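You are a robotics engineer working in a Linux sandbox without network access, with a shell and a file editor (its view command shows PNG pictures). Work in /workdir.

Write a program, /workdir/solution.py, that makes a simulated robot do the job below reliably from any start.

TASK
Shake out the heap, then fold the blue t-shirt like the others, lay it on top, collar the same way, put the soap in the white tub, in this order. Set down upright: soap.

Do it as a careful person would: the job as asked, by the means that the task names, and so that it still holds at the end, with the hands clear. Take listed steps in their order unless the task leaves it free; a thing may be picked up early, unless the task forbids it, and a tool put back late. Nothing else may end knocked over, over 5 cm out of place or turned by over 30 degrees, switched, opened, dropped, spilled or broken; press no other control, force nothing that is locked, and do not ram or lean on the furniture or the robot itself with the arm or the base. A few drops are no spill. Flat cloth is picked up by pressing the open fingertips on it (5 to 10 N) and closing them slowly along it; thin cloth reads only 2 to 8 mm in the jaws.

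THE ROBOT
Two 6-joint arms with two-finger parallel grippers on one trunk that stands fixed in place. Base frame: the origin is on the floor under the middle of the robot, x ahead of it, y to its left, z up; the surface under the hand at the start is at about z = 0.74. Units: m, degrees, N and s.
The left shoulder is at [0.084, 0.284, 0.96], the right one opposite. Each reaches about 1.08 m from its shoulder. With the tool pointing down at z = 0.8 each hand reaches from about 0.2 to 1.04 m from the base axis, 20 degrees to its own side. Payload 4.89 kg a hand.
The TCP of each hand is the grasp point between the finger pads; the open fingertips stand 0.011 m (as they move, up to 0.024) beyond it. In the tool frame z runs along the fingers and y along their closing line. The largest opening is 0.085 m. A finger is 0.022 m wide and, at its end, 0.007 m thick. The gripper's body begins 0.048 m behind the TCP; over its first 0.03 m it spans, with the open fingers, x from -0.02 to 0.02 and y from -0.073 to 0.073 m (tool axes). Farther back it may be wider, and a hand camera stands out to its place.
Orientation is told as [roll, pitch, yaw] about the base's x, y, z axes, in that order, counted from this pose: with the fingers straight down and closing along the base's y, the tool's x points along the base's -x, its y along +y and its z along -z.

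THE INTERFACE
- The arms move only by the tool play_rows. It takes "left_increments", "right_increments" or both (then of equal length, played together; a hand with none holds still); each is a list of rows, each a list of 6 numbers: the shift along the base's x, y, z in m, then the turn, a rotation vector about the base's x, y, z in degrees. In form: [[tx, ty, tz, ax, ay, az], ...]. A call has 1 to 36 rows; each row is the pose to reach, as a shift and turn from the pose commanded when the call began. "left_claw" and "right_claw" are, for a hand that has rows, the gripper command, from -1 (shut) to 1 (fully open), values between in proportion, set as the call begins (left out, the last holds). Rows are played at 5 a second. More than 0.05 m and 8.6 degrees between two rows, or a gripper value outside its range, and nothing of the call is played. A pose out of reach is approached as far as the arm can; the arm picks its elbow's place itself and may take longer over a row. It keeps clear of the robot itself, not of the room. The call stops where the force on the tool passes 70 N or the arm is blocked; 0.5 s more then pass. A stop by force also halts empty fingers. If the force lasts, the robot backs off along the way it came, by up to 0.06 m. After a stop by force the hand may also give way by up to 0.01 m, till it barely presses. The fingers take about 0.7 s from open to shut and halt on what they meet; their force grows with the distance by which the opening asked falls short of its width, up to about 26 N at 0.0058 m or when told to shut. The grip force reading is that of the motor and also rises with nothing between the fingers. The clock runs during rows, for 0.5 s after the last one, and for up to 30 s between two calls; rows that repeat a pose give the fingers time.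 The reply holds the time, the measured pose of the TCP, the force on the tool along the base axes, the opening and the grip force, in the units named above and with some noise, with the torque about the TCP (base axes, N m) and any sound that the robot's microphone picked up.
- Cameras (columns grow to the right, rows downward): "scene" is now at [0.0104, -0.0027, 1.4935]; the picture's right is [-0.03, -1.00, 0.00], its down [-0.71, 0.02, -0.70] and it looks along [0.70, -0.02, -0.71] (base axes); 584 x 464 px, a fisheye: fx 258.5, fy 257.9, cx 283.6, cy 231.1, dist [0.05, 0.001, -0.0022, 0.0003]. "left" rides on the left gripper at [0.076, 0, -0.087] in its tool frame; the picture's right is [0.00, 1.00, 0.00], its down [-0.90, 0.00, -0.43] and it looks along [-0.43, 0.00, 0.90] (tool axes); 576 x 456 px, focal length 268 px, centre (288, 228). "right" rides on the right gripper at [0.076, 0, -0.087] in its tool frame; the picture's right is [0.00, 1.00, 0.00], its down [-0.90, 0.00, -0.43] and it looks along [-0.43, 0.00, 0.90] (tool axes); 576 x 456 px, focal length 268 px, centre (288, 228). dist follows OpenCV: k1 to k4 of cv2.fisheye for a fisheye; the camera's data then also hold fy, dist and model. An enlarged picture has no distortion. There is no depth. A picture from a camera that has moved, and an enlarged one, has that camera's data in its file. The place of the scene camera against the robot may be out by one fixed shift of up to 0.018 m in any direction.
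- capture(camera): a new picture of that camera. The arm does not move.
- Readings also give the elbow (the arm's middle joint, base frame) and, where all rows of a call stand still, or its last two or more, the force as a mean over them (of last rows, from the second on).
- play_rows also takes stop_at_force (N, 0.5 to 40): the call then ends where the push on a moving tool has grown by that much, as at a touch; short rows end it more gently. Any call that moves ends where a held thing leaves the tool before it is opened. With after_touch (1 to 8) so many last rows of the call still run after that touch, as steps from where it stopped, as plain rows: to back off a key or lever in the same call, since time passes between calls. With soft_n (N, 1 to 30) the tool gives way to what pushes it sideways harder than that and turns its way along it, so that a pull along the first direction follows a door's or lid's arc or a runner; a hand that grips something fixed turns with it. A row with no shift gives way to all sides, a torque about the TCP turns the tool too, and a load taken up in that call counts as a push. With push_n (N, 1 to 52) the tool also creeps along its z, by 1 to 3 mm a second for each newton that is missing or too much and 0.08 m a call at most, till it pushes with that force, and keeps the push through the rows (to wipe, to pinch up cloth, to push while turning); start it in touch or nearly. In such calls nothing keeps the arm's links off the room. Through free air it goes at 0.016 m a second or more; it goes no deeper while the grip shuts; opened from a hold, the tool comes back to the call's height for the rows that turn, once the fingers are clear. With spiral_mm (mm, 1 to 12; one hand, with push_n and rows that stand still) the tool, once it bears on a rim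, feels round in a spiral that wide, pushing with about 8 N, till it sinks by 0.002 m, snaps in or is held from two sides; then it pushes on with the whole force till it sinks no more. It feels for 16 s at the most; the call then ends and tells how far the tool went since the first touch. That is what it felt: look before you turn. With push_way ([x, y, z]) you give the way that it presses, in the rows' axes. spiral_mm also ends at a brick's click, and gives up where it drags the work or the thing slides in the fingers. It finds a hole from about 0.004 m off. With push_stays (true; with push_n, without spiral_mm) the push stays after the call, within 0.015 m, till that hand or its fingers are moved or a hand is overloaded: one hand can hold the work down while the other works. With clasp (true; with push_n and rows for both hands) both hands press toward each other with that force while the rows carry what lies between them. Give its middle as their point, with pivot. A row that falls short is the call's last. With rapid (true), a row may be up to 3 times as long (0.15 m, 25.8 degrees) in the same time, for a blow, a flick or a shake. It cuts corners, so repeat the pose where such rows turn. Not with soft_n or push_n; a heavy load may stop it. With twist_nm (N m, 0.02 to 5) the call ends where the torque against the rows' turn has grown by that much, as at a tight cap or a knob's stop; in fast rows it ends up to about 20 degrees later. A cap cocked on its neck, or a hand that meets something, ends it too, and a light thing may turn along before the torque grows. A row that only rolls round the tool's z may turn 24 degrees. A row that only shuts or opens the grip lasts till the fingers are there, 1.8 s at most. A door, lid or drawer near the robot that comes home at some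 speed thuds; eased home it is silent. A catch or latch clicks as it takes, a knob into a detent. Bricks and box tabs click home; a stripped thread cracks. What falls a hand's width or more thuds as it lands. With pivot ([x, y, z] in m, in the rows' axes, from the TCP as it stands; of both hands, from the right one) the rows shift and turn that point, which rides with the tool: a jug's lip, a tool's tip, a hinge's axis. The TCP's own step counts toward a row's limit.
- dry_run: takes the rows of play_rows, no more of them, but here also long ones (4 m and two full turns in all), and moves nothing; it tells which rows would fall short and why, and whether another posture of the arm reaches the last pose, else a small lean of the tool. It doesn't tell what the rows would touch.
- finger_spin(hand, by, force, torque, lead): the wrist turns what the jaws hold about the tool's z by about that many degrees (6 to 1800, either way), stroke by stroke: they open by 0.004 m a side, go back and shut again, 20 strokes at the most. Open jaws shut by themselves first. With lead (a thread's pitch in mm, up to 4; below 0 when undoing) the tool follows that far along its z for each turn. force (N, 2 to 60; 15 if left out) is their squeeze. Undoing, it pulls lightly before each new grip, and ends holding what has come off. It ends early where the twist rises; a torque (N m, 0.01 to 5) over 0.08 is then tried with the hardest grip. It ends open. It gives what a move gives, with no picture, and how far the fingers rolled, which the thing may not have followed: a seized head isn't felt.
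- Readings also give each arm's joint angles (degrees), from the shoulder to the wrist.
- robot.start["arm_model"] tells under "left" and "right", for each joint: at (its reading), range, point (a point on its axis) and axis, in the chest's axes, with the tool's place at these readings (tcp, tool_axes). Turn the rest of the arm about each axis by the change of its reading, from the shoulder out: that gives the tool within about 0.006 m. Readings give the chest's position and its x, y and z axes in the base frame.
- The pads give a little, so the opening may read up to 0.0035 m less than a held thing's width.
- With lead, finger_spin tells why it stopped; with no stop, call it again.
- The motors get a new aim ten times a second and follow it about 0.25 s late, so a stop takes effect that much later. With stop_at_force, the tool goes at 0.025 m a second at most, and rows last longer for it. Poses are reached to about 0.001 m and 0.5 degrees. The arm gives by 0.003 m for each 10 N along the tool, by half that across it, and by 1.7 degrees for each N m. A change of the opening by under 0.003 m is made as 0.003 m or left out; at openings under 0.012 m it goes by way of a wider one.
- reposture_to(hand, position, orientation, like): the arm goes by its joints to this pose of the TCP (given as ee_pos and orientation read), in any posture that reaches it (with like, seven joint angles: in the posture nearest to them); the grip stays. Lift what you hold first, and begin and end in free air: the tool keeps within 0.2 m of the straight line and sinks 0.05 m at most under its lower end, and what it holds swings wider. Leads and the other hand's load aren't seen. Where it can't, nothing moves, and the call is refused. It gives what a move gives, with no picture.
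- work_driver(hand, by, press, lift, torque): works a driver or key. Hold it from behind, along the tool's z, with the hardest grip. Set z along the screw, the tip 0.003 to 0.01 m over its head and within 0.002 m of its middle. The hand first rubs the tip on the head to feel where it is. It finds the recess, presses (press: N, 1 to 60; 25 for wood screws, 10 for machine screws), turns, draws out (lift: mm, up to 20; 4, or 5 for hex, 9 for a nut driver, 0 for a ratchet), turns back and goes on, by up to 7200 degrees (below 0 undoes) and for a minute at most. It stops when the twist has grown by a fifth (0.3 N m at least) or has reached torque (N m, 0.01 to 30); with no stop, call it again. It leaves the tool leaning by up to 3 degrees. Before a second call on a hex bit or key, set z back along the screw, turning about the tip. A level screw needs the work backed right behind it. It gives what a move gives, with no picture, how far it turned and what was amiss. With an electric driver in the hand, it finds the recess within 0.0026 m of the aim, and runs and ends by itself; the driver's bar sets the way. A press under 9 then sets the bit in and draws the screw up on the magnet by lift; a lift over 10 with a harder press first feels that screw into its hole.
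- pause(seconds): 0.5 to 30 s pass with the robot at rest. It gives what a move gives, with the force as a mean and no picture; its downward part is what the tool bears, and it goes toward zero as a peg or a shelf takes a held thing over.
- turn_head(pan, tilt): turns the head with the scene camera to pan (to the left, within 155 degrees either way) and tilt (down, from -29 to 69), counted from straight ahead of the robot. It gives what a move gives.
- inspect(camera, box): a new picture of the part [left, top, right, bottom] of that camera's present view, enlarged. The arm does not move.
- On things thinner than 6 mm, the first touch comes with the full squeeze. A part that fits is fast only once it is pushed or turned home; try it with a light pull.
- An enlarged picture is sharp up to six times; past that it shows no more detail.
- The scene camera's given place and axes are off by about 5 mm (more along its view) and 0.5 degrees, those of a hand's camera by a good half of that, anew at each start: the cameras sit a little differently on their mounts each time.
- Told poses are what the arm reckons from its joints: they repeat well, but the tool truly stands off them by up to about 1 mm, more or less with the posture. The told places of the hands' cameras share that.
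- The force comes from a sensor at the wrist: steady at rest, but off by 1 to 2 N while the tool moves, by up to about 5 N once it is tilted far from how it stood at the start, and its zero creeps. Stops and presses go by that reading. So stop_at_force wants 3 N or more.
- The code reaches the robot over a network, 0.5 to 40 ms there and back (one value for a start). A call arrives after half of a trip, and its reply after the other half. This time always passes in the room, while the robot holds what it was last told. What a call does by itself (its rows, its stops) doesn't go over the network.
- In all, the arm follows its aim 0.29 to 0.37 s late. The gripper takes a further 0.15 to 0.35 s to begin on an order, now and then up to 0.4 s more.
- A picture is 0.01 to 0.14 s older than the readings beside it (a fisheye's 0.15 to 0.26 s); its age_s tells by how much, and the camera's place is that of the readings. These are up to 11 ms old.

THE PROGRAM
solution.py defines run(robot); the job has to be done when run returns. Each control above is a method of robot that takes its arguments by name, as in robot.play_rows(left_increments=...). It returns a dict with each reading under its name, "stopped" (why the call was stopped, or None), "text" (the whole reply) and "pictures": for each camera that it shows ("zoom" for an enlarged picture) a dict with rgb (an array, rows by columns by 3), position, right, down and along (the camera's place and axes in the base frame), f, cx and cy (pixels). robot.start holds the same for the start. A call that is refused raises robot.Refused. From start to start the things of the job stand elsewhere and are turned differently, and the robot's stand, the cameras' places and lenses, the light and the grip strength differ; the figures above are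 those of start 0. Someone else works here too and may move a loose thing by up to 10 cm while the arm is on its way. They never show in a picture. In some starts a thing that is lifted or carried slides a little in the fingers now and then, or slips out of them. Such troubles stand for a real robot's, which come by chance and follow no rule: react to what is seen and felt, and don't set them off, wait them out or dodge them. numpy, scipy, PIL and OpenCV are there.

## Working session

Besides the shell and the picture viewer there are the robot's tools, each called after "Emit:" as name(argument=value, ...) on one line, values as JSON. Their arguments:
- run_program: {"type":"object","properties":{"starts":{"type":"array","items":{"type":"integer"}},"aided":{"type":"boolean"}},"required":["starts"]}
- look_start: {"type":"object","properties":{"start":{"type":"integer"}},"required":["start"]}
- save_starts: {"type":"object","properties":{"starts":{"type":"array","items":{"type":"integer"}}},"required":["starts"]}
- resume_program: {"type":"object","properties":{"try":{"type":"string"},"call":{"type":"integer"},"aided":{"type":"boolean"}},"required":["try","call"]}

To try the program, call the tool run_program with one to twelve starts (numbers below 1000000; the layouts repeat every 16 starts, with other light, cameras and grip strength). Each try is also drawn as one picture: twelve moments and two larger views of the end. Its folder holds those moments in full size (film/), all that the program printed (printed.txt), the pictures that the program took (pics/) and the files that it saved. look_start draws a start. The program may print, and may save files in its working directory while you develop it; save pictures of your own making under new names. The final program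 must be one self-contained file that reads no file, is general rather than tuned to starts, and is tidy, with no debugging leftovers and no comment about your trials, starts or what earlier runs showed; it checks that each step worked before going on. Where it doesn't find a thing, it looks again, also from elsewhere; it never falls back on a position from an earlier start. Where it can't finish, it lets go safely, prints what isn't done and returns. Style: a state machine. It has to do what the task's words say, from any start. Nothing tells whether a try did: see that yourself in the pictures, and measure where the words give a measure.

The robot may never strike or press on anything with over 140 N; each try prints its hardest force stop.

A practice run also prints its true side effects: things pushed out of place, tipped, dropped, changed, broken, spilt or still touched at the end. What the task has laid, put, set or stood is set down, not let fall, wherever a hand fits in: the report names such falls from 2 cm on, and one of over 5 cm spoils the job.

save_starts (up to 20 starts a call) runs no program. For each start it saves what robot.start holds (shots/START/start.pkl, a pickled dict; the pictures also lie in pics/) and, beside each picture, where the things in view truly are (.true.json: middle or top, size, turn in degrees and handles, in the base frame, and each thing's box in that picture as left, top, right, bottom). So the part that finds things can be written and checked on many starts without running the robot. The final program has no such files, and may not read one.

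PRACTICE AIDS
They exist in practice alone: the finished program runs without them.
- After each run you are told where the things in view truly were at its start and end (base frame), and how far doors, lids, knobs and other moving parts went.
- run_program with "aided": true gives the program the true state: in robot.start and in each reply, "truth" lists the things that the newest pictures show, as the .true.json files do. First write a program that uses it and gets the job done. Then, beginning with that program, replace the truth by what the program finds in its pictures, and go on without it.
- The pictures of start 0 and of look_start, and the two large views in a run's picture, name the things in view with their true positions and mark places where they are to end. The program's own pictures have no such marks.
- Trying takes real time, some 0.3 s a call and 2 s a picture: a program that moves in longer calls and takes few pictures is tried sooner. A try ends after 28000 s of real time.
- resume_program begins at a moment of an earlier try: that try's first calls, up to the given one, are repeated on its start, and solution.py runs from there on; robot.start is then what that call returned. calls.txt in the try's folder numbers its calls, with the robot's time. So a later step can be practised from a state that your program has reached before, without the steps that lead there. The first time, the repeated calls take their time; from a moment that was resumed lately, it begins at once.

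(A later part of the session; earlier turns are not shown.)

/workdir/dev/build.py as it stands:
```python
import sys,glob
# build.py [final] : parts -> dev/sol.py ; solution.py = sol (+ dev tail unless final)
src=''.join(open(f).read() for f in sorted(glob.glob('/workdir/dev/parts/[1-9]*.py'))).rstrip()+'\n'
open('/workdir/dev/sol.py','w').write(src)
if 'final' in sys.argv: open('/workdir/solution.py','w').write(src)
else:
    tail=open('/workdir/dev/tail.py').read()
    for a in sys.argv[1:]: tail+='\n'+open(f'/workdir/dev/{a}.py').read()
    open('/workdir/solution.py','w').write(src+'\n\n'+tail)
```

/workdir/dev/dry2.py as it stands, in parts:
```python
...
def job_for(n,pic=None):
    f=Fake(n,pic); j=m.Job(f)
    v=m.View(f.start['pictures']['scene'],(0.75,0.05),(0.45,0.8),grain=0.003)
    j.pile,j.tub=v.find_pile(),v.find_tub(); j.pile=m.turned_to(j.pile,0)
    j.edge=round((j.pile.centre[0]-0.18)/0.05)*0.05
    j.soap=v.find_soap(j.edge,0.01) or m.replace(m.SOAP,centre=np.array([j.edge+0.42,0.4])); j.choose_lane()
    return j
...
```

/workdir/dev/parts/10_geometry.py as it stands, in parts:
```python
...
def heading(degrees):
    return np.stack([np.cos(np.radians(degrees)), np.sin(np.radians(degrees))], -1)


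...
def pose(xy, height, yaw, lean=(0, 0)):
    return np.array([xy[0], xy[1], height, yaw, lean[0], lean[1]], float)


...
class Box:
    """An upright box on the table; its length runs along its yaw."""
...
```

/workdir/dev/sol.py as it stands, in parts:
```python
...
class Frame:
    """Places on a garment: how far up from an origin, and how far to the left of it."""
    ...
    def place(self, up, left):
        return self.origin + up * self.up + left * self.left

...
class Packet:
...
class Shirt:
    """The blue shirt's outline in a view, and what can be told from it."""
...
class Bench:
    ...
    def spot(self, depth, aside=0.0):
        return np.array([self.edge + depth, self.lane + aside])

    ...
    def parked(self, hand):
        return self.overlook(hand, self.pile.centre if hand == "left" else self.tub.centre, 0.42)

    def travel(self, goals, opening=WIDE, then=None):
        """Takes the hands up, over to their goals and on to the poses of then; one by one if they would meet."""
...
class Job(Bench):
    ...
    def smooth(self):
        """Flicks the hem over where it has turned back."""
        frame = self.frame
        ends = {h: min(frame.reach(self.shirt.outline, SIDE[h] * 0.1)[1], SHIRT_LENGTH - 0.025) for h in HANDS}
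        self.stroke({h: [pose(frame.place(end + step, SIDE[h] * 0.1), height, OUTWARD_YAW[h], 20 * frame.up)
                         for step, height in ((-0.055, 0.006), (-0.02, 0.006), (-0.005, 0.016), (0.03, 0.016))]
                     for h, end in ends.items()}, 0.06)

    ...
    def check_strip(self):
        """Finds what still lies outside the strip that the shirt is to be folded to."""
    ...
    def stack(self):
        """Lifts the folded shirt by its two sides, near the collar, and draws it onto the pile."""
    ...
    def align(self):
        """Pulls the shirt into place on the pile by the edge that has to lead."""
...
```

```bash
cd /workdir/dev/parts; cat 50_work.py 60_job.py
```

```text
# ---------------------------------------------------------------- working at the table

@dataclass
class Grip:
    place: np.ndarray       # between the fingertips
    inward: np.ndarray      # the jaws close along this line
    yaw: float              # of the two yaws that do so, the one nearer to this is taken
    scoop: float = 0.0      # lean of the fingers toward inward
    slew: float = 90.0      # how far the closing line may be turned to gain reach or room
    floor: float = 0.0      # height of the fingertips


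class Bench:
    """What stands on the table, and the hand movements that all the steps share."""

    def __init__(self, robot):
        self.body = Body(robot)
        self.edge = self.pile = self.soap = self.tub = None
        self.lane = 0.0

    def obstacles(self):
        wall = Box((0.2, 4.0, 1.0), centre=np.array([self.edge + TABLE_DEPTH + 0.1, 0.0]))
        tray = replace(TRAY, centre=self.pile.centre, yaw=self.pile.yaw)
        return [wall, tray, self.pile, replace(self.tub, size=np.add(TUB.size, (0.02, 0.02, 0))),
                replace(self.soap, size=(0.12, 0.07, 0.06))]

    def room(self, points, obstacles=None):
        return min(box.distance(points).min() for box in obstacles or self.obstacles())

    def free_span(self, near, far):
        """The right and left ends of the bare table between the tub and the pile, over that stretch of x."""
        xs, ys = np.arange(self.edge + near, self.edge + far, 0.02), np.arange(-0.4, 0.6, 0.005)
        places = np.array([(x, y, 0.0) for y in ys for x in xs])
        _, tray, _, tub, soap = self.obstacles()
        right, left = (np.any(blocked.reshape(len(ys), -1), axis=1) for blocked in
                       (tub.distance(places) < 0, (tray.distance(places) < 0) | (soap.distance(places) < 0.015)))
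        return ys[right].max(initial=-0.4), ys[left & (ys > ys[right].max(initial=-0.4))].min(initial=0.6)

    def choose_lane(self):
        """The y of the strip of table on which the shirt is worked."""
        right, left = self.free_span(0.1, 0.45)
        spare = max(0.0, (left - right) / 2 - 0.245)
        self.lane = float(np.clip(0.03, (left + right) / 2 - spare, (left + right) / 2 + spare))

    def spot(self, depth, aside=0.0):
        return np.array([self.edge + depth, self.lane + aside])

    def overlook(self, hand, place, height):
        """The pose from which a hand's camera sees down on a place."""
        return pose(place - [0, SIDE[hand] * 0.02], height, OUTWARD_YAW[hand])

    def parked(self, hand):
        return self.overlook(hand, self.pile.centre if hand == "left" else self.tub.centre, 0.42)

    def travel(self, goals, opening=WIDE, then=None):
        """Takes the hands up, over to their goals and on to the poses of then; one by one if they would meet."""
        body = self.body
        starts = {h: body.pose(h) for h in goals}
        lifts = {h: raised(p, max(p[2], CLEAR)) for h, p in starts.items()}
        overs = {h: raised(p, max(p[2], CLEAR)) for h, p in goals.items()}
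        orders = [[overs]] + [[{**lifts, first: overs[first]}, overs] for first in goals if len(goals) > 1]

        def tightest(order):
            stops = [lifts, *order]
            return min(body.gap({h: body.arms[h].fit(a[h] + t * (b[h] - a[h])) for h in goals})
                       for a, b in zip(stops, stops[1:]) for t in np.linspace(0.1, 0.9, 9))

        order = orders[0] if tightest(orders[0]) > ARM_GAP else max(orders, key=tightest)
        stops = [lifts, *order, goals] + ([{**goals, **then}] if then else [])
        body.move({h: [stop[h] for stop in stops] for h in goals}, [0.4] + [0.6] * len(order) + [0.4, 0.2][:1 + bool(then)],
                  opening, rest=0 if then else 1)

    def pinch_poses(self, hand, grip, opening, obstacles=None):
        """Poses for a pinch that are in reach and clear of other things, each with its awkwardness."""
        arm, obstacles, found = self.body.arms[hand], obstacles or self.obstacles(), []
        slews = [s for s in range(-75, 91, 15) if abs(s) <= grip.slew]
        options = sorted((0.6 * abs(slew) + abs(tilt) + 2 * abs(tip), slew, tilt, tip)
                         for slew, tilt, tip in product(slews, range(-45, 46, 9), (-7, 0, 7)))
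        for cost, slew, tilt, tip in options:
            closing = heading(angle_of(grip.inward) + slew)
            yaw = grip.yaw + wrap(angle_of(closing) - 90 - grip.yaw, 180)
            p = pose(grip.place, 0, yaw, tilt * heading(yaw) + (grip.scoop + tip) * closing)
            if abs(yaw - MIDDLE_YAW[hand]) > 172 or arm.slack(raised(p, grip.floor + 0.03)) < 0.015:
                continue
            points = hand_points(p, opening)
            p[2] = grip.floor - points[:6, 2].min()
            points[:, 2] += p[2]
            on_table = points[6:][points[6:, 0] > self.edge - 0.02]
            if self.room(points[6:], obstacles) > 0.012 and self.room(points[:6], obstacles) > 0.004 \
                    and on_table[:, 2].min(initial=1) > 0.015:
                found.append((cost, p))
        return found[:80]

    def plan_pinch(self, *choices, opening):
        """Of several choices of grips for the hands, the least awkward poses that keep the arms apart."""
        plans = []
        for grips in choices:
            found = [self.pinch_poses(h, grip, opening) for h, grip in grips.items()]
            plans += [(sum(cost for cost, _ in pick), {h: p for h, (_, p) in zip(grips, pick)}) for pick in product(*found)]

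        @cache
        def balls(hand, p, height):
            return self.body.arms[hand].balls(raised(np.array(p), height))

        for _, poses in sorted(plans, key=lambda plan: plan[0])[:2500]:
            if len(poses) == 1 or all(room_between(*(balls(h, tuple(p), height) for h, p in poses.items())) > ARM_GAP
                                      for height in (0.0, CLEAR)):
                return poses
        return None

    def pinch(self, poses, opening, force=7, thickness=0.008):
        """Presses the open fingertips on the cloth, shuts them along it and checks the hold."""
        if poses is None:
            raise Trouble("the cloth cannot be reached where it should be pinched")
        self.travel({h: shifted(poses[h], 0, 0.08) if h in poses else self.parked(h) for h in HANDS}, opening,
                    then={h: shifted(p, 0, thickness) for h, p in poses.items()})
        self.body.stay(poses, 3, push_n=force)
        self.body.stay(poses, 1, 0.0, push_n=force)
        self.check_hold(poses)
        return {h: self.body.pose(h) for h in poses}

    def check_hold(self, hands):
        if any(self.body.opening(h) < EMPTY for h in hands):
            raise Trouble("a hand does not hold the cloth")

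    def carry(self, stops, speed=0.25, **options):
        """Moves the holding hands through stops, each a pose for every one of them, and checks the hold."""
        self.body.move({h: [stop[h] for stop in stops] for h in stops[0]}, speed, **options)
        self.check_hold(stops[0])

    def comb(self, ways, opening=0.025, far=0.03):
        """Lets go and strokes on, so that the cloth that stood between the fingers lies down."""
        self.body.stay(ways, 1, opening)
        poses = {h: self.body.pose(h) for h in ways}
        self.body.move({h: [shifted(p, far * ways[h], 0.004), shifted(p, (far + 0.02) * ways[h], 0.06)]
                        for h, p in poses.items()}, [0.1, 0.25])

    def stroke(self, paths, speed, opening=0.0):
        """Runs the fingertips along their paths over the cloth, and lifts them off."""
        self.travel({h: raised(path[0], 0.06) for h, path in paths.items()}, opening, then={h: path[0] for h, path in paths.items()})
        self.body.move({h: [*path[1:], raised(path[-1], 0.05)] for h, path in paths.items()},
                       [speed] * (max(map(len, paths.values())) - 1) + [0.25])

    def shake(self, stop):
        low = {h: raised(p, p[2] - 0.1) for h, p in stop.items()}
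        self.carry([low, low, stop, stop] * 2, 0.6, rest=1)

    def look(self):
        """Sees the shirt in the lane from above, and where the things beside it stand by now."""
        body = self.body
        self.travel({"left": pose(self.spot(0.2, 0.07), 0.46, OUTWARD_YAW["left"]), "right": self.parked("right")})
        self.tub = View(body.capture("right"), self.tub.centre, (0.32, 0.32), grain=0.003).find_tub() or self.tub
        picture = body.capture("left")
        self.soap = View(picture, self.soap.centre, (0.2, 0.2), grain=0.002).find_soap(self.edge, 0.002) or self.soap
        view = View(body.enlarge("left", picture, self.spot(0.28), (0.3, 0.27)), self.spot(0.28), (0.34, 0.33))
        self.choose_lane()
        return view.find_shirt()

    def look_at_pile(self):
        self.travel({"left": self.overlook("left", self.pile.centre + [0.03, 0.0], 0.46), "right": self.parked("right")})
        close = self.body.enlarge("left", self.body.capture("left"), self.pile.centre, (0.19, 0.19))
        return View(close, self.pile.centre, (0.22, 0.22), self.pile.top + 0.006, 0.001).find_shirt()

    def look_around(self):
        """Views of the whole table from the head, with the arms out of the way."""
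        self.travel({h: pose((0.48, SIDE[h] * 0.7), 0.4, OUTWARD_YAW[h]) for h in HANDS})
        for pan, tilt in ((0, 45), (25, 40), (-25, 40), (0, 30)):
            self.body.call("turn_head", pan=pan, tilt=tilt)
            yield View(self.body.capture("scene"), (0.75, 0.05), (0.45, 0.8), grain=0.003)

# ---------------------------------------------------------------- the job

class Job(Bench):
    """The state machine. A check looks and names the next state; an action is always followed by its check."""
    MOST_ACTIONS = 110
    MOST_TROUBLES = 25

    def __init__(self, robot):
        super().__init__(robot)
        self.steps = ["shake out the heap", "fold the shirt", "lay it on the pile", "put the soap in the tub"]
        self.steps_done = 0
        self.history = []
        self.shirt = self.frame = self.packet = self.plan = self.move = None
        self.checks = {self.draw: self.examine, self.spread: self.examine, self.retrieve: self.examine,
                       self.smooth: self.examine, self.fold_side: self.check_strip, self.fold_half: self.check_packet,
                       self.stack: self.check_stack, self.align: self.check_stack, self.move_soap: self.check_soap}

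    def run(self):
        state, troubles = self.survey, 0
        while state and len(self.history) < self.MOST_ACTIONS and troubles < self.MOST_TROUBLES:
            try:
                following = state()
            except Trouble as trouble:
                print(f"{state.__name__}: {trouble}")
                troubles += 1
                following = state
                self.let_go()
            if state in self.checks:
                self.history.append(self.move if state == self.spread else state.__name__)
            state = self.checks.get(state, following)
        with suppress(Trouble):
            self.travel({h: pose((0.48, SIDE[h] * 0.6), 0.4, OUTWARD_YAW[h]) for h in HANDS})
        if self.steps[self.steps_done:]:
            print("Not done: " + ", ".join(self.steps[self.steps_done:]))

    def in_a_row(self, *actions):
        """How many of the latest actions were among these."""
        return len(list(takewhile(actions.__contains__, reversed(self.history))))

    def let_go(self):
        """Sets down what the hands still hold, and brings them apart if they are close."""
        body = self.body
        poses = {h: body.pose(h) for h in HANDS if EMPTY < body.opening(h) < 0.016}
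        if any(p[2] > CLEAR for p in poses.values()):
            shift = self.spot(0.36) - np.mean([p[:2] for p in poses.values()], 0)
            with suppress(Trouble):
                body.move({h: [raised(shifted(p, shift), height) for height in (0.2, 0.04)] for h, p in poses.items()})
        with suppress(Trouble):
            if poses:
                body.stay(poses, 1, 0.04)
        for hand in sorted(HANDS, key=lambda h: body.pose(h)[0]):
            if body.gap({}) < ARM_GAP:
                p = body.pose(hand)
                with suppress(Trouble):
                    body.move({hand: [raised(shifted(p, (0, SIDE[hand] * 0.1)), max(p[2], CLEAR))]})

    # ------------------------------------------------------------ finding things

    def survey(self):
        """Finds the pile and the tub with the head, then measures everything from above."""
        body = self.body
        for view in self.look_around():
            self.pile, self.tub = view.find_pile() or self.pile, view.find_tub() or self.tub
            if self.pile and self.tub:
                break
        else:
            raise Trouble("the pile or the white tub is not in view")
        pile = None
        for shift in ((0.08, 0.0), (0.0, 0.06), (0.14, -0.1)):
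            self.travel({"left": self.overlook("left", self.pile.centre + shift, 0.46), "right": self.parked("right")})
            picture = body.capture("left")
            view = View(picture, self.pile.centre + [0.05, -0.12], (0.45, 0.35), grain=0.002)
            self.edge = view.find_table_edge(self.pile.centre[0] - 0.1) or self.edge
            self.soap = view.find_soap(self.pile.centre[0] - 0.15) or self.soap
            close = body.enlarge("left", picture, self.pile.centre, (0.17, 0.17))
            pile = View(close, self.pile.centre, (0.2, 0.2), grain=0.001).find_pile() or pile
            if pile and self.edge and self.soap:
                self.pile = pile
                self.choose_lane()
                return self.examine
        raise Trouble("the soap, the pile or the table's edge is not in view")

    # ------------------------------------------------------------ shaking out

    def examine(self):
        """Picks the move that gets the shirt nearer to lying flat, face down, with its hem far."""
        self.steps_done = 0
        shirt = self.shirt = self.look()
        if shirt is None or self.in_a_row("draw") % 4 == 3:
            return self.retrieve
        hem = shirt.hem()
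        self.frame = self.laid_out(hem)
        if self.frame:
            if min(self.frame.reach(shirt.outline, out)[1] for out in (-0.1, 0.1)) > SHIRT_LENGTH - 0.018:
                self.steps_done = 1
                return self.check_strip
            if self.in_a_row("smooth") < 3:
                return self.smooth
        for self.move, choices in self.spreads(hem):
            self.plan = self.plan_pinch(*choices, opening=0.034)
            if self.plan:
                return self.spread
        return self.draw

    def laid_out(self, hem):
        """The frame from the neck toward the hem if the shirt lies ready to be folded, else None."""
        shirt = self.shirt
        if not hem or not hem.is_open or shirt.shows_print or area_of(shirt.outline) < 0.76 * SHIRT_AREA:
            return None
        neck = shirt.neck(hem.frame)
        if neck is None or neck[0] < self.edge - 0.01 or self.in_a_row("smooth", "hem") == 0:
            return None
        frame = Frame(neck, unit(hem.frame.origin - neck))
        sides = np.abs([frame.span(shirt.outline, up) for up in (0.08, 0.3, 0.38)])
        return frame if abs(angle_of(frame.up)) < 15 and sides.min() > 0.135 and sides.sum(1).min() > 0.295 else None

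    def spreads(self, hem):
        """The pairs of corners to spread the shirt by, the most promising first."""
        shirt = self.shirt
        if hem and hem.is_open:
            right, left = hem.corners[::-1] if shirt.shows_print else hem.corners
            if abs(turn_to_level(left, right)) < 125 and self.in_a_row("hem", "smooth") < 2:
                along = unit(right - left)
                yield "hem", [{h: Grip(corner + 0.003 * hem.frame.up + 0.01 * SIDE[h] * along, along, -turn_to_level(left, right))
                               for h, corner in zip(HANDS, (left, right))}]
            sleeves = [shirt.end(unit(unit(corner - hem.frame.origin) + 0.4 * hem.frame.up)) for corner in hem.corners]
            yield "side", [grips for pair in zip(hem.corners, sleeves) for grips in self.corner_grips(*pair)]
        if not self.history or self.in_a_row("open") >= 4:
            return
        if hem:
            yield "open", self.corner_grips(*hem.corners)
        tip = shirt.end(AHEAD)
        pair = (tip, shirt.partner(tip)) if self.in_a_row("draw", "retrieve") else [shirt.end(unit([-1, y])) for y in (0.8, -0.8)]
        if pair[1] is not None and length(pair[0] - pair[1]) > 0.17:
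            yield "open", self.corner_grips(*pair)

    def corner_grip(self, corner, yaw):
        inward = self.shirt.inward(corner)
        place = corner + 0.018 * inward
        place[0] = max(place[0], self.edge + 0.015)
        return Grip(place, perp(inward), yaw)

    def corner_grips(self, *corners):
        """The ways in which the two hands can take two corners without crossing."""
        return [{h: self.corner_grip(corner, OUTWARD_YAW[h] / 2 - 0.6 * turn_to_level(*pair)) for h, corner in zip(HANDS, pair)}
                for pair in (corners, corners[::-1]) if abs(turn_to_level(*pair)) < 125]

    def draw(self):
        """Takes the shirt up by its nearest corner, so that the farthest one comes to trail."""
        corner = self.shirt.end(-AHEAD)
        plan = self.plan_pinch(*({h: self.corner_grip(corner, OUTWARD_YAW[h] / 3)} for h in HANDS), opening=0.045)
        self.draw_in(self.pinch(plan, 0.045, thickness=0.014))

    def retrieve(self):
        """Takes the shirt up by its middle, wherever it lies."""
        shirt = next(filter(None, (view.find_shirt() for view in self.look_around())), None)
        if shirt is None:
            raise Trouble("the blue shirt is not in view")
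        place = shirt.middle()
        under = [box for box in self.obstacles()[1:4] if box.distance(np.array([[*place, 0]]))[0] < 0.03]
        floor = max([box.top + 0.005 for box in under], default=0)
        place = shirt.view.lifted(place, floor + 0.02)
        plan = self.plan_pinch(*({h: Grip(place, AHEAD, OUTWARD_YAW[h], floor=floor)} for h in HANDS), opening=0.06)
        self.draw_in(self.pinch(plan, 0.06, thickness=0.03))

    def draw_in(self, holds):
        """Shakes the shirt from one hand and draws it onto the table over the edge."""
        (hand, held), = holds.items()
        high = {hand: pose(self.spot(0.16), 0.58, held[3])}
        self.carry([{hand: raised(held, 0.16 + 2.2 * max(0, abs(held[1] - self.lane) - 0.15))}, high], 0.4)
        self.shake(high)
        end = self.spot(min(0.53, 0.95 - self.edge), SIDE[hand] * 0.08)
        way = [(self.spot(-0.05), 0.56), (self.spot(-0.05), 0.2), (self.spot(0.06), 0.06), (end, 0.025)]
        self.carry([{hand: pose(place, height, held[3])} for place, height in way], [0.3, 0.4, 0.25, 0.25])
        self.body.stay([hand], 1, 0.045)

    def spread(self):
        """Shakes the shirt out between two corners and draws it flat onto the table over the edge."""
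        held = self.pinch(self.plan, 0.034, thickness=0.01)
        line, middle = held["left"][:2] - held["right"][:2], (held["left"][:2] + held["right"][:2]) / 2
        turn, width = turn_to_level(held["left"][:2], held["right"][:2]), min(length(line), 0.46)
        yaws = {h: np.clip(held[h][3] + turn, MIDDLE_YAW[h] - 150, MIDDLE_YAW[h] + 150) for h in HANDS}

        def lifting(t):
            centre, way = middle + t * (self.spot(0.1) - middle), heading(angle_of(line) + t * turn)
            return {h: pose(centre + SIDE[h] * way * width / 2, 0.06 + 0.52 * t ** 1.5, p[3] + t * (yaws[h] - p[3]),
                            p[4:] * (1 - t * t)) for h, p in held.items()}

        def stop(depth, height, wider=0.0, free=(-1, 1)):
            ys = np.clip(self.lane + np.array([1, -1]) * (width + wider) / 2, *free)
            return {h: pose((self.edge + depth, y), height, yaws[h]) for h, y in zip(HANDS, ys)}

        self.carry([lifting(t) for t in np.linspace(0, 1, 5)], 0.4)
        self.carry([stop(0.1, 0.58, min(0.1, 0.48 - width))], stop_at_force=3)
        width = self.body.pose("left")[1] - self.body.pose("right")[1] - 0.012
        self.shake(stop(0.1, 0.6))
        free = np.add(self.free_span(0.35, 0.55), (0.05, -0.05))
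        front = max(-0.09, 0.28 - self.edge)
        end = 0.44 if self.move == "hem" and self.shirt.shows_print else 0.48
        self.carry([stop(front, 0.58), stop(front, 0.25), stop(0.1, 0.11), stop(0.3, 0.09), stop(end - 0.04, 0.05, free=free),
                    stop(end, 0.014, free=free)], [0.3, 0.4, 0.25, 0.25, 0.25, 0.25])
        self.comb({h: unit([1, 0.5 * SIDE[h]]) for h in HANDS}, 0.03, 0.015)

    def smooth(self):
        """Flicks the hem over where it has turned back."""
        frame = self.frame
        ends = {h: min(frame.reach(self.shirt.outline, SIDE[h] * 0.1)[1], SHIRT_LENGTH - 0.025) for h in HANDS}
        self.stroke({h: [pose(frame.place(end + step, SIDE[h] * 0.1), height, OUTWARD_YAW[h], 20 * frame.up)
                         for step, height in ((-0.055, 0.006), (-0.02, 0.006), (-0.005, 0.016), (0.03, 0.016))]
                     for h, end in ends.items()}, 0.06)
```

```bash
cd /workdir/dev/parts; cat 70_fold.py 80_soap.py 90_run.py; cd ..; cat fake.py fake2.py dry3.py short.py ed.py
```

```text
    # ------------------------------------------------------------ folding

    def check_strip(self):
        """Finds what still lies outside the strip that the shirt is to be folded to."""
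        if self.in_a_row("fold_side", "fold_half"):
            self.shirt = self.look()
            neck = self.shirt and self.shirt.neck(Frame(self.frame.origin, -self.frame.up))
            if neck is None or length(neck - self.frame.origin) > 0.05 or self.in_a_row("fold_side", "fold_half") > 6:
                return self.examine
            self.frame = Frame(neck, unit(self.frame.place(SHIRT_LENGTH, 0) - neck))
        outline, half = self.shirt.outline, self.pile.size[1] / 2
        up, left = self.frame.measure(outline)
        for hand in HANDS:
            out = SIDE[hand] * left
            corner = np.where(up > 0.36, out + 0.5 * up, -1).argmax()
            sleeve = np.where(up < 0.3, out - 0.5 * np.maximum(0, up - 0.16), -1).argmax()
            self.plan = hand, {h: outline[k] for h, k in ((hand, corner), (OTHER[hand], sleeve)) if out[k] > half + 0.017}
            if self.plan[1]:
                return self.fold_side
        sides = np.abs([self.frame.span(outline, height) for height in (0.06, 0.15, 0.25, 0.35, 0.43)])
        if sides.min() < half - 0.03 or np.median(sides.sum(1)) < 2 * half - 0.022 or up.max() < SHIRT_LENGTH - 0.025:
            return self.examine
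        return self.fold_half

    def fold_side(self):
        """Folds one side in over the back: its own hand takes the hem corner, the other hand the sleeve."""
        (hand, ends), frame = self.plan, self.frame
        side, other = SIDE[hand], OTHER[hand]

        def grips(depth):
            for h, end in ends.items():
                if h == hand:
                    yield h, Grip(end - 0.02 * frame.up - 0.008 * side * frame.left, frame.left, 0, slew=45)
                else:
                    yield h, Grip(end + depth * self.shirt.inward(end, 0.08), frame.up, OUTWARD_YAW[h], slew=45)

        plans = (self.plan_pinch(dict(grips(depth)), opening=0.032) for depth in (0.016, 0.035, 0.055, 0.075, 0.095))
        held = self.pinch(next(filter(None, plans), None), 0.032)
        paths = {}
        for h, p in held.items():
            taken_up, height, end, lean = (self.K[0], 0.03, 0.018, 35) if h == hand else (self.K[1], 0.07, 0.024, 40)
            up, left = frame.measure(p[:2])
            goal = min(self.pile.size[1] + taken_up - side * left, side * left - 0.03)
            paths[h] = arc(p, frame.place(up, side * goal), height, end, lean)
        self.body.move(paths, 0.15)
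        self.check_hold(held)
        self.comb({h: -(0.8 if h == hand else 0.4) * side * frame.left for h in held})

    K = (0.022, 0.052)

    def fold_half(self):
        """Draws the strip nearer by its shoulders and lays them over onto the hem."""
        outline, frame = self.shirt.outline, self.frame
        grips = {}
        for h, edge in zip(HANDS, frame.span(outline, 0.05)[::-1]):
            out = SIDE[h] * np.clip(abs(edge) - 0.024, 0.068, 0.082)
            grips[h] = Grip(frame.place(frame.reach(outline, out)[0] + 0.02, out), frame.up, OUTWARD_YAW[h], slew=15)
        held = self.pinch(self.plan_pinch(grips, opening=0.044), 0.044, thickness=0.016)
        drawn = -frame.up * min(0.18, frame.origin[0] - 0.27)
        self.carry([{h: shifted(p, share * drawn, 0.018) for h, p in held.items()} for share in (0.02, 1)], 0.15)
        hem = np.median([frame.reach(outline, out)[1] for out in (-0.06, -0.03, 0, 0.03, 0.06)])
        aside = np.mean(frame.span(outline, hem - 0.06)) - np.mean(frame.span(outline, 0.06))
        paths = {}
        for h, p in held.items():
            up, left = frame.measure(p[:2])
            paths[h] = arc(self.body.pose(h), frame.place(hem - up - 0.016, left + aside) + drawn, 0.16, 0.022, 40)
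        self.body.move(paths, 0.2)
        self.check_hold(HANDS)
        self.comb({h: frame.up for h in HANDS})

    def slack(self):
        """Each folding that had to be done again makes the checks a little less strict."""
        return min(1 + 0.08 * (self.history.count("fold_half") - 1), 1.4)

    def check_packet(self):
        self.shirt = self.look()
        if self.shirt is None:
            return self.examine
        self.packet = self.shirt.packet(angle_of(self.frame.up), 0.012)
        if self.packet.box.size[0] > 0.4:
            return self.check_strip
        flaws = self.packet.flaws(self.pile, 1.15 * self.slack())
        if flaws or self.in_a_row("stack") > 2:
            print("The fold is not neat: " + ", ".join(flaws))
            return self.examine
        self.steps_done = 2
        return self.stack

    # ------------------------------------------------------------ stacking

    def stack(self):
        """Lifts the folded shirt by its two sides, near the collar, and draws it onto the pile."""
        box, frame, pile, right_arm = self.packet.box, self.packet.frame, self.pile, self.body.arms["right"]
        ahead, hang = box.size[0] / 2 - 0.04, box.size[0] - 0.04
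        sides = dict(zip(HANDS, frame.span(self.packet.outline, ahead)[::-1]))
        grips = {h: Grip(frame.place(ahead, sides[h] - SIDE[h] * 0.02), -SIDE[h] * frame.left, 90 - 90 * SIDE[h], scoop=10, slew=0)
                 for h in HANDS}
        held = self.pinch(self.plan_pinch(grips, opening=0.06), 0.06, force=9, thickness=0.02)

        def stop(centre, yaw, back, height):
            """The hands as they hold the shirt lying at that place, drawn back and raised."""
            axes = Frame(centre, heading(yaw))
            return {h: pose(axes.place(ahead - back, sides[h] - SIDE[h] * 0.02), height, p[3] + yaw - box.yaw,
                            -SIDE[h] * 25 * axes.left) for h, p in held.items()}

        goal, nearer = pile.centre, 0.005 * unit(right_arm.base[:2] - pile.centre)
        while right_arm.slack(right_arm.fit(stop(goal, pile.yaw, 0, pile.top + 0.015)["right"])) < 0.004:
            goal = goal + nearer
        lift = [(0.02, 0.06), (0.09, hang - 0.04), (0.14, hang + 0.08)]
        lay = [(hang + 0.03, hang + 0.035), (hang + 0.02, hang - 0.02), (0.09, 0.09), (0.03, 0.035), (0.0, 0.015)]
        self.carry([stop(box.centre, box.yaw, *step) for step in lift], 0.15)
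        self.carry([stop(goal, pile.yaw, back, pile.top + height) for back, height in lay], [0.2] + [0.15] * 4)
        if length(goal - pile.centre) > 0.008:
            self.comb({"right": -pile.axes[1]}, 0.04)
            self.carry([{"left": stop(pile.centre, pile.yaw, 0, pile.top + 0.015)["left"]}], 0.08)
            self.comb({"left": pile.axes[1]}, 0.04)
        else:
            self.comb({h: SIDE[h] * pile.axes[1] for h in HANDS}, 0.04)

    def check_stack(self):
        shirt = self.look_at_pile()
        if shirt is None or length(shirt.middle() - self.pile.centre) > 0.15:
            return self.check_packet
        self.packet = shirt.packet(self.pile.yaw, shirt.view.height)
        flaws = self.packet.flaws(self.pile, self.slack())
        askew = np.abs((self.packet.box.corners() - self.pile.corners()) @ self.pile.axes.T).max() > 0.019 * self.slack()
        if flaws or askew and self.in_a_row("align") >= 3:
            print("The shirt does not lie neatly on the pile: " + ", ".join(flaws))
            return self.retrieve
        if askew:
            return self.align
        self.steps_done = 3
        return self.check_soap

    def align(self):
        """Pulls the shirt into place on the pile by the edge that has to lead."""
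        box = self.packet.box
        shifts = self.pile.corners() - box.corners()
        edges = [((box.corners()[k] + box.corners()[k - 1]) / 2, (shifts[k] + shifts[k - 1]) / 2) for k in range(4)]
        place, shift = max(edges, key=lambda edge: unit(edge[0] - box.centre) @ edge[1])
        inward = unit(box.centre - place)
        grip = Grip(place + 0.018 * inward, inward, -45, scoop=7, slew=0, floor=self.pile.top + 0.005)
        held = self.pinch(self.plan_pinch({"left": grip}, opening=0.055), 0.055, force=9, thickness=0.015)["left"]
        self.carry([{"left": shifted(held, share * shift, 0.012)} for share in (0, 1)], 0.06)
        self.comb({"left": -inward}, 0.04, 0.02)

    # ------------------------------------------------------------ the soap

    def nearer_hand(self, place):
        return "left" if place[1] > self.lane - 0.02 else "right"

    def see_soap(self, place):
        """The soap as a hand's camera sees it from above and aside of that place; or None."""
        hand = self.nearer_hand(place)
        for shift in ((-0.1, 0.0), (0.0, -SIDE[hand] * 0.12)):
            self.travel({hand: self.overlook(hand, place + shift, 0.28), OTHER[hand]: self.parked(OTHER[hand])})
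            soap = View(self.body.capture(hand), place, (0.17, 0.17), grain=0.001).find_soap(self.edge)
            if soap:
                return soap
        return None

    def find_soap(self):
        soap = self.see_soap(self.soap.centre) or self.see_soap(self.tub.centre)
        if soap:
            return soap
        for outline in [o for view in self.look_around() for o in view.soap_outlines(self.edge)][:3]:
            soap = self.see_soap(outline.mean(0))
            if soap:
                return soap
        raise Trouble("the soap is not in view")

    def find_tub(self):
        self.travel({"right": self.parked("right")})
        tub = View(self.body.capture("right"), self.tub.centre, (0.32, 0.32), grain=0.003).find_tub()
        tub = tub or next(filter(None, (view.find_tub() for view in self.look_around())), None)
        if tub is None:
            raise Trouble("the white tub is not in view")
        return tub

    def check_soap(self):
        self.soap = self.find_soap()
        self.tub = self.find_tub()
        if self.tub.distance(np.c_[self.soap.corners(), np.zeros(4) - 1]).max() < -0.015:
            self.steps_done = 4
            return None
        return self.move_soap

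    def move_soap(self):
        """Carries the soap into the tub, or as far as the middle of the table for the other hand to take it on."""
        body, soap = self.body, self.soap
        others = self.obstacles()[:-1]
        grip = Grip(soap.centre, soap.axes[1], 0, slew=0, floor=0.014)
        options = [(cost + 100 * (h == "left"), h, p) for h in HANDS for cost, p in self.pinch_poses(h, grip, 0.07, others)]
        if not options:
            raise Trouble("the soap cannot be reached")
        _, hand, p = min(options, key=lambda option: option[0])
        self.travel({hand: raised(p, CLEAR), OTHER[hand]: self.parked(OTHER[hand])}, 0.07)
        seen = View(body.capture(hand), soap.centre, (0.1, 0.1), grain=0.001).find_soap(self.edge)
        if seen is None or length(seen.centre - soap.centre) > 0.012 or abs(wrap(seen.yaw - soap.yaw, 180)) > 12:
            raise Trouble("the soap is no longer where it was")
        body.move({hand: [raised(p, 0.07), p]}, [0.2, 0.08])
        body.stay([hand], 1, 0.0)
        held = body.pose(hand)
        try:
            if abs(body.opening(hand) - SOAP.size[1]) > 0.006:
                raise Trouble("the hand does not hold the soap")
            self.carry_soap(hand, held)
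        finally:
            self.set_down(hand)

    def soap_goal(self, hand, held, place):
        """The hand's pose, turned least, with the soap upright at that place; or None."""
        arm = self.body.arms[hand]
        for turn in sorted(range(-180, 181, 15), key=abs):
            p = pose(place, held[2], held[3] + turn, length(held[4:]) * heading(angle_of(held[4:]) + turn))
            if abs(p[3] - MIDDLE_YAW[hand]) < 150 and arm.slack(p) > 0.015:
                return p
        return None

    def carry_soap(self, hand, held):
        """Takes the soap low over the table and the tub's rim to just above where it is to stand."""
        body = self.body
        gate = self.soap_goal(hand, held, np.array([min(held[0], self.edge + 0.42), self.lane]))
        self.carry([{hand: shifted(held, 0, 0.025)}], 0.08)
        if self.soap_goal(hand, held, self.tub.centre) is None or self.in_a_row("move_soap") < 0:
            relay = self.soap_goal(hand, held, self.spot(0.3, -0.05))
            self.carry([{hand: shifted(p, 0, 0.025)} for p in (gate, relay)], 0.15)
            return
        goal = self.soap_goal(hand, held, self.tub.centre)
        outside = next(p for p in np.linspace(goal, gate, 40) if self.tub.distance(p[None, :3])[0] > 0.07 or p[1] >= gate[1])
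        over = TUB.top + 0.018
        self.carry([{hand: p} for p in (shifted(gate, 0, 0.025), shifted(outside, 0, 0.025), shifted(outside, 0, over),
                                        shifted(goal, 0, over))], 0.15)
        for _ in range(3):
            self.tub = View(body.capture(hand), self.tub.centre, (0.32, 0.32), grain=0.003).find_tub() or self.tub
            if length(self.tub.centre - goal[:2]) < 0.025:
                break
            goal = shifted(goal, self.tub.centre - goal[:2])
            self.carry([{hand: shifted(goal, 0, over)}], 0.15)
        self.carry([{hand: shifted(goal, 0, 0.02)}], 0.08)

    def set_down(self, hand):
        """Lowers what the hand holds till it stands, lets go and rises."""
        body = self.body
        if body.opening(hand) > 0.016:
            body.move({hand: [raised(body.pose(hand), 0.004)]}, 0.02, stop_at_force=4)
        body.stay([hand], 1, body.opening(hand) + 0.025)
        body.move({hand: [raised(body.pose(hand), CLEAR)]}, 0.12)


def run(robot):
    Job(robot).run()
"kinematic stand-in for the robot: checks row limits and reach, no physics"
from core import *
class Fake:
    class Refused(Exception): pass
    def __init__(s,n=4,pkl=None):
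        s.start=pickle.load(open(f'/workdir/shots/{n}/start.pkl','rb')); s.st={k:v for k,v in s.start.items() if k.startswith(('left_','right_','time'))}
        s.reach={h:Reach(s.start['arm_model'][h],np.array([0,0,0.96])) for h in HANDS}; s.pkl=pkl; s.t=0
    def reply(s,**k): return dict(s.st,text='',stopped=None,time_s=s.t,**k)
    def play_rows(s,**k):
        lim=3 if k.get('rapid') else 1
        for h in HANDS:
            rows=k.get(h+'_increments')
            if not rows: continue
            assert len(rows)<=36
            p0=np.array(s.st[h+'_ee_pos']); r0=Rotation.from_euler('xyz',s.st[h+'_orientation'],degrees=True); lp,lr=p0,r0
            for r in rows:
                p=p0+r[:3]; R=Rotation.from_rotvec(r[3:],degrees=True)*r0
                assert np.linalg.norm(p-lp)<=0.05*lim and np.degrees((R*lr.inv()).magnitude())<=8.6*lim,('row too long',h)
                if s.reach[h].slack(p,R)<0: print('!!! out of reach',h,p.round(3),s.reach[h].slack(p,R))
                lp,lr=p,R
            s.st[h+'_ee_pos']=lp.round(4).tolist(); s.st[h+'_orientation']=lr.as_euler('xyz',degrees=True).round(1).tolist(); n=len(rows)
            if h+'_claw' in k: s.st[h+'_opening']=max(0.003,(k[h+'_claw']+1)/2*0.085)
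        s.t+=n/5+0.5
        return s.reply()
    def pause(s,seconds): return s.reply()
    def turn_head(s,**k): return s.reply()
    def capture(s,camera): d=s.pkl(); return dict(text='',pictures={camera:d['cam']},truth=[d['truth']])
    def inspect(s,camera,box): d=s.pkl(); return dict(text='',pictures={'zoom':d['cam']},truth=[d['truth']])
"kinematic stand-in for the robot: checks row limits and reach, no physics"
import pickle, numpy as np
from scipy.spatial.transform import Rotation
HANDS=('left','right')
class Fake:
    class Refused(Exception): pass
    def __init__(s,n=4,pic=None):
        s.start=pickle.load(open(f'/workdir/shots/{n}/start.pkl','rb')); s.st={k:v for k,v in s.start.items() if k.startswith(('left_','right_','time'))}
        s.pic=pic; s.t=0
    def reply(s,**k): return dict(s.st,text='',stopped=None,time_s=s.t,**k)
    def play_rows(s,**k):
        lim=3 if k.get('rapid') else 1
        for h in HANDS:
            rows=k.get(h+'_increments')
            if not rows: continue
            assert len(rows)<=36
            p0=np.array(s.st[h+'_ee_pos']); r0=Rotation.from_euler('xyz',s.st[h+'_orientation'],degrees=True); lp,lr=p0,r0
            for r in rows:
                p=p0+r[:3]; R=Rotation.from_rotvec(r[3:],degrees=True)*r0
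                assert np.linalg.norm(p-lp)<=0.05*lim and np.degrees((R*lr.inv()).magnitude())<=8.6*lim,('row too long',h,np.linalg.norm(p-lp),np.degrees((R*lr.inv()).magnitude()))
                lp,lr=p,R
            s.st[h+'_ee_pos']=lp.round(4).tolist(); s.st[h+'_orientation']=lr.as_euler('xyz',degrees=True).round(1).tolist(); n=len(rows)
            if h+'_claw' in k: s.st[h+'_opening']=max(0.003,(k[h+'_claw']+1)/2*0.085)
        s.t+=n/5+0.5
        return s.reply()
    def pause(s,seconds): return s.reply()
    def turn_head(s,**k): return s.reply()
    def capture(s,camera): return dict(text='',pictures={camera:s.pic if s.pic and camera=='left' else s.start['pictures'][camera]})
    def inspect(s,camera,box): return dict(text='',pictures={'zoom':s.pic or s.start['pictures'][camera]})
"dry run of the folding steps on a synthetic shirt in every layout"
from dry2 import *
import cv2
class V:
    def lifted(s,o,h): return o
def poly(pts):
    pts=np.array(pts); out=[]
    for a,b in zip(pts,np.roll(pts,-1,0)): out+=list(np.linspace(a,b,int(np.linalg.norm(b-a)/0.002)+2)[:-1])
    return np.array(out)
FULL=[(0,0.058),(0.047,0.142),(0.134,0.257),(0.22,0.2),(0.21,0.157),(0.488,0.157)]; STRIP=[(0,0.058),(0.027,0.105),(0.488,0.105)]
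def shirt(j,l,r):
    s=m.Shirt.__new__(m.Shirt); f=j.frame
    s.outline=poly([f.place(u,-v) for u,v in r]+[f.place(u,v) for u,v in l[::-1]]); s.view=V(); s.corners=np.array([],int)
    g=np.array([(x,y) for x in np.arange(0.2,1.2,0.006) for y in np.arange(-0.3,0.6,0.006)])
    from matplotlib.path import Path
    s.points=g[Path(s.outline).contains_points(g)]; return s
try: import matplotlib
except ImportError:
    def shirt(j,l,r):
        s=m.Shirt.__new__(m.Shirt); f=j.frame
        s.outline=poly([f.place(u,-v) for u,v in r]+[f.place(u,v) for u,v in l[::-1]]); s.view=V(); s.corners=np.array([],int)
        im=np.zeros((400,400),np.uint8); cv2.fillPoly(im,[np.round((s.outline+[0,0.5])/0.004).astype(np.int32)],1)
        s.points=np.argwhere(im)[:,::-1]*0.004-[0,0.5]; return s
if __name__=='__main__':
  verbose='-v' in sys.argv
  import io,contextlib
  for n in [int(a) for a in sys.argv[1:] if a!='-v'] or range(16):
    j=job_for(n); j.frame=m.Frame(j.spot(0.03),m.heading(0.)); j.shirt=shirt(j,FULL,FULL); j.moves=['hem']
    seq=[shirt(j,STRIP,FULL),shirt(j,STRIP,STRIP)]
    j.look=lambda: (j.travel({'left':m.pose(j.spot(0.2,0.07),0.46,-90),'right':j.parked('right')}),seq.pop(0))[1]
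    buf=io.StringIO(); t=time.time()
    with contextlib.redirect_stdout(buf):
        try:
            j.smooth(); j.fold_sides(); j.fold_half()
            x=np.mean([j.body.pose(h)[0] for h in m.HANDS])-0.03
            j.frame=m.Frame(np.array([x-0.235,j.lane]),m.heading(0.)); P=[(0,0.105),(0.235,0.105)]; j.shirt=shirt(j,P,P)
            j.packet=m.Box((0.235,0.21,0.015),centre=np.array([x-0.1175,j.lane]),yaw=0.0); j.stack()
        except m.Trouble as e: print('TROUBLE',e)
    L=buf.getvalue().split('\n'); print('== %d E%.2f lane %.2f pile'%(n,j.edge,j.lane),j.pile.centre.round(2),'cpu %.1f'%(time.time()-t))
    print('\n'.join(l[:130] for l in L if verbose or not l.startswith('  #')).replace('\nSTATE ','|').replace(' real ',' ')[:6000 if verbose else 400])
Job.MOST_MOVES = 11
P='/workdir/dev/parts/'
def sub(f,a,b,cnt=1):
    f=f if f[0]=='/' else P+f
    s=open(f).read(); assert a in s,(f,a); open(f,'w').write(s.replace(a,b,cnt))
def between(f,a,b,new):
    f=f if f[0]=='/' else P+f
    s=open(f).read(); i=s.index(a); j=s.index(b,i) if b else len(s); open(f,'w').write(s[:i]+new+s[j:])
```

```bash
cd /workdir/dev; cat exp6.py; cat dry2.py; ls ../runs | tail -12; tail -5 ../runs/024_start7/calls.txt; sed -n 88,95p ../runs/024_start7/calls.txt | cut -c1-200
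```

```text
from exp5 import *
def pair(s,keys,w,tw=0,**k):
    return s.b.move({h:[pose([x,s.yc+SIDE[h]*w/2],z,YAW[h]-SIDE[h]*tw,(l,0)) for x,z,l in keys] for h in HANDS},**k)
def run(robot):
    quiet(); s=W(robot,0.5,0.045); b=s.b; E=s.E; pl=s.snap('start'); nk=np.array(s.t['neck'][:2]); sh={}
    for h in HANDS:
        e=pl.edge[(pl.edge[:,1]-nk[1])*SIDE[h]>0]; e=e[np.abs(np.linalg.norm(e-nk,axis=1)-0.1).argmin()]
        sh[h]=e+0.008*unit(pl.pts[np.linalg.norm(pl.pts-e,axis=1)<0.03].mean(0)-e)
    s.pinch({h:(sh[h],np.array([-1.0,0]),YAW[h]) for h in HANDS},w=0.03); w=np.linalg.norm(sh['left']-sh['right'])
    pair(s,[(E+0.4,0.12,25),(E+0.3,0.35,30),(E+0.2,0.52,60)],w-0.05,35,speed=0.35)
    pair(s,[(E+0.2,0.52,60)],w,35)
    pair(s,[(E+0.2,0.52,60)],w+0.05,35,stop_at_force=3); w=b.pose('left')[1]-b.pose('right')[1]-0.008; print('w',w)
    s.view('hang',(E+0.2,s.yc),0.02,0.25,(0.05,0.55))
    C=(E+0.26,s.yc); end=[(E+0.10,0.07,40),(E+0.05,0.02,40)]
    pair(s,[(E+0.53,0.50,65),(E+0.53,0.45,62),(E+0.48,0.39,55)]+end,w,35,speed=0.25); s.view('static35',C)
    for tw,l in((35,30),(70,30),(35,0),(0,0)):
        keys=[(E+0.39,0.49,l),(E+0.26,0.43,l),(E+0.2,0.3,l),(E+0.16,0.16,l)]
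        pair(s,[(E+0.1,0.3,l),(E-0.05,0.52,l)],w,tw,speed=0.4,hold=4)
        pair(s,keys+end,w,tw,speed=[0.75]*len(keys)+[0.25,0.2]); s.view('fling%d_%d'%(tw,l),C)
    b.still(HANDS,1,0.03); b.move({h:[b.pose(h)+[-0.03,0,0.01,0,0,0]] for h in HANDS}); s.look('end')
import sys,os,pickle,time,importlib.util,glob
import numpy as np
sys.path.insert(0,'/workdir/dev'); os.makedirs('/tmp/t_start4',exist_ok=True); os.chdir('/tmp/t_start4')
from fake2 import Fake
spec=importlib.util.spec_from_file_location('m','/workdir/solution.py'); m=importlib.util.module_from_spec(spec); sys.modules['m']=m; spec.loader.exec_module(m)
_r=m.Body.rows
def rows(s,paths,speed):
    r=_r(s,paths,speed)
    for k,h in enumerate(paths):
        sl=min(s.arms[h].slack(p) for p in r[:,k])
        if sl<0: print('!!! out of reach',h,sl)
    return r
m.Body.rows=rows
def job_for(n,pic=None):
    f=Fake(n,pic); j=m.Job(f)
    v=m.View(f.start['pictures']['scene'],(0.75,0.05),(0.45,0.8),grain=0.003)
    j.pile,j.tub=v.find_pile(),v.find_tub(); j.pile=m.turned_to(j.pile,0)
    j.edge=round((j.pile.centre[0]-0.18)/0.05)*0.05
    j.soap=v.find_soap(j.edge,0.01) or m.replace(m.SOAP,centre=np.array([j.edge+0.42,0.4])); j.choose_lane()
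    return j
if __name__=='__main__':
    for f in sys.argv[1:]:
        d=pickle.load(open('/workdir/runs/'+f,'rb')); n=int(f.split('start')[1].split('/')[0])
        j=job_for(n,d['cam']); print('=====',f,j.edge,d['E'])
        for mv in ([["draw"]] if "draw" in f else [["open"]]):
            j.moves=list(mv); t=time.time()
            try: st=j.examine(); st()
            except m.Trouble as e: print('TROUBLE',e)
            print('cpu',time.time()-t)
020_start12
020_start13
020_start2
020_start4
020_start7
020_start9
021_start7
022_start7
023_start7
024_start7
025_start7
026_start7
92 175.4 s inspect
93 177.1 s play_rows
94 177.1 s capture
95 177.2 s capture
96 177.2 s inspect
88 173.0 s play_rows
89 175.3 s play_rows
90 175.3 s capture
91 175.4 s capture
92 175.4 s inspect
93 177.1 s play_rows
94 177.1 s capture
95 177.2 s capture
```

```bash
cd /workdir/dev; cat > dry4.py <<'EOF'
"dry run of the folding steps on a synthetic shirt in every layout"
from dry2 import *
import cv2, io, contextlib
class V:
    height=0.05
    def lifted(s,o,h): return o
def poly(pts):
    pts=np.array(pts); out=[]
    for a,b in zip(pts,np.roll(pts,-1,0)): out+=list(np.linspace(a,b,int(np.linalg.norm(b-a)/0.002)+2)[:-1])
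    return np.array(out)
FULL=[(0,0.058),(0.047,0.142),(0.134,0.257),(0.22,0.2),(0.21,0.157),(0.488,0.157)]; STRIP=[(0,0.058),(0.027,0.105),(0.488,0.105)]
def shirt(j,l,r):
    s=m.Shirt.__new__(m.Shirt); f=j.frame
    s.outline=poly([f.place(u,-v) for u,v in r]+[f.place(u,v) for u,v in l[::-1]]); s.view=V(); s.corners=np.array([],int)
    im=np.zeros((400,400),np.uint8); cv2.fillPoly(im,[np.round((s.outline+[0,0.5])/0.004).astype(np.int32)],1)
    s.points=np.argwhere(im)[:,::-1]*0.004-[0,0.5]; s.neck=lambda fr: f.origin; return s
def park(j): j.travel({'left':m.pose(j.spot(0.2,0.07),0.46,-90),'right':j.parked('right')})
if __name__=='__main__':
  verbose='-v' in sys.argv
  for n in [int(a) for a in sys.argv[1:] if a!='-v'] or range(16):
    j=job_for(n); j.frame=m.Frame(j.spot(0.03),m.heading(0.)); j.shirt=shirt(j,FULL,FULL); j.history=['hem']
    seq=[shirt(j,STRIP,FULL),shirt(j,STRIP,STRIP)]
    j.look=lambda: (park(j),seq.pop(0))[1]
    buf=io.StringIO(); t=time.time()
    with contextlib.redirect_stdout(buf):
        try:
            park(j); j.smooth(); park(j)
            for k in range(3):
                st=j.check_strip(); st(); j.history.append(st.__name__)
            x=np.mean([j.body.pose(h)[0] for h in m.HANDS])-0.03; park(j)
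            j.frame=m.Frame(np.array([x-0.235,j.lane]),m.heading(0.)); P=[(0,0.105),(0.235,0.105)]; j.shirt=shirt(j,P,P)
            j.packet=m.Packet(m.Box((0.235,0.21,0.015),centre=np.array([x-0.1175,j.lane]),yaw=0.0),j.shirt.outline,0,None); j.stack()
            for d in ((0.03,0),(-0.03,0),(0,0.03),(0,-0.03)):
                park(j); j.packet=m.Packet(m.replace(j.pile,centre=j.pile.centre+d),None,0,None); j.align()
        except m.Trouble as e: print('TROUBLE',e)
    L=buf.getvalue().split('\n'); print('== %d E%.2f lane %.2f pile'%(n,j.edge,j.lane),j.pile.centre.round(2),'cpu %.1f'%(time.time()-t))
    import re
    print(re.sub(r'  t\d+ real \d+ call \d+','','\n'.join(l[:130] for l in L if verbose or not l.startswith('  #'))).replace('\nSTATE ','|')[:9000 if verbose else 400])
EOF
python3 build.py && python3 dry4.py
```

```text
== 0 E0.35 lane 0.17 pile [0.52 0.52] cpu 1.7
STATE smooth|check_strip|fold_side|check_strip|fold_side|check_strip|fold_half|stack|align|align|align|align

== 1 E0.35 lane 0.09 pile [0.55 0.45] cpu 1.9
STATE smooth|check_strip|fold_side|check_strip|fold_side|check_strip|fold_half|stack|align|align|align|align

== 2 E0.45 lane 0.03 pile [0.64 0.38] cpu 1.7
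STATE smooth|check_strip|fold_side|check_strip|fold_side
  gap 0.012|check_strip
  gap 0.012|fold_half|stack|align|align|align|align

== 3 E0.50 lane 0.13 pile [0.68 0.56] cpu 1.2
STATE smooth|check_strip|fold_side|check_strip|fold_side
  gap 0.011
  gap 0.007|check_strip
  gap 0.008|fold_half|stack|align|align|align|align

== 4 E0.50 lane 0.01 pile [0.67 0.43] cpu 1.5
STATE smooth|check_strip|fold_side
  gap 0.000
  gap 0.016|check_strip
  gap 0.016|fold_side
  gap -0.003
  gap -0.025|check_strip
  gap -0.025|fold_half|stack|align|align|align|align

== 5 E0.45 lane 0.02 pile [0.63 0.4 ] cpu 1.1
STATE smooth|check_strip|fold_side|check_strip|fold_side|check_strip|fold_half|stack|align|align|align|align

== 6 E0.40 lane 0.12 pile [0.59 0.52] cpu 1.8
STATE smooth|check_strip|fold_side|check_strip|fold_side
  gap 0.026|check_strip
  gap 0.026|fold_half|stack|align|align|align|align

== 7 E0.35 lane 0.17 pile [0.54 0.57] cpu 1.7
STATE smooth|check_strip|fold_side|check_strip|fold_side|check_strip|fold_half|stack|align|align|align|align

== 8 E0.35 lane 0.05 pile [0.54 0.43] cpu 1.4
STATE smooth|check_strip|fold_side|check_strip|fold_side|check_strip|fold_half|stack|align|align|align|align

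== 9 E0.45 lane 0.08 pile [0.62 0.42] cpu 1.7
STATE smooth|check_strip|fold_side|check_strip|fold_side
  gap 0.027
  gap 0.006|check_strip
  gap 0.006|fold_half|stack|align|align|align|align

== 10 E0.40 lane 0.09 pile [0.57 0.54] cpu 1.5
STATE smooth|check_strip|fold_side|check_strip|fold_side|check_strip|fold_half|stack|align|align|align|align

== 11 E0.35 lane 0.21 pile [0.55 0.6 ] cpu 1.1
STATE smooth|check_strip|fold_side|check_strip|fold_side|check_strip|fold_half|stack|align|align|align|align

== 12 E0.50 lane 0.11 pile [0.7  0.58] cpu 1.8
STATE smooth|check_strip|fold_side|check_strip|fold_side
  gap -0.002
  gap -0.012|check_strip
  gap -0.012|fold_half|stack|align|align|align|align

== 13 E0.45 lane 0.06 pile [0.62 0.47] cpu 1.3
STATE smooth|check_strip|fold_side|check_strip|fold_side|check_strip|fold_half|stack|align|align|align|align

== 14 E0.50 lane 0.06 pile [0.66 0.47] cpu 1.4
STATE smooth|check_strip|fold_side
  gap 0.028
  gap 0.017|check_strip
  gap 0.017|fold_side
  gap 0.011
  gap -0.017|check_strip
  gap -0.017|fold_half|stack|align|align|align|align

== 15 E0.50 lane -0.01 pile [0.67 0.44] cpu 1.7
STATE smooth|check_strip|fold_side
  gap 0.018
  gap 0.014|check_strip
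  gap 0.014|fold_side
  gap -0.005
  gap -0.031|check_strip
  gap -0.031|fold_half|stack|align|align|align|align
```

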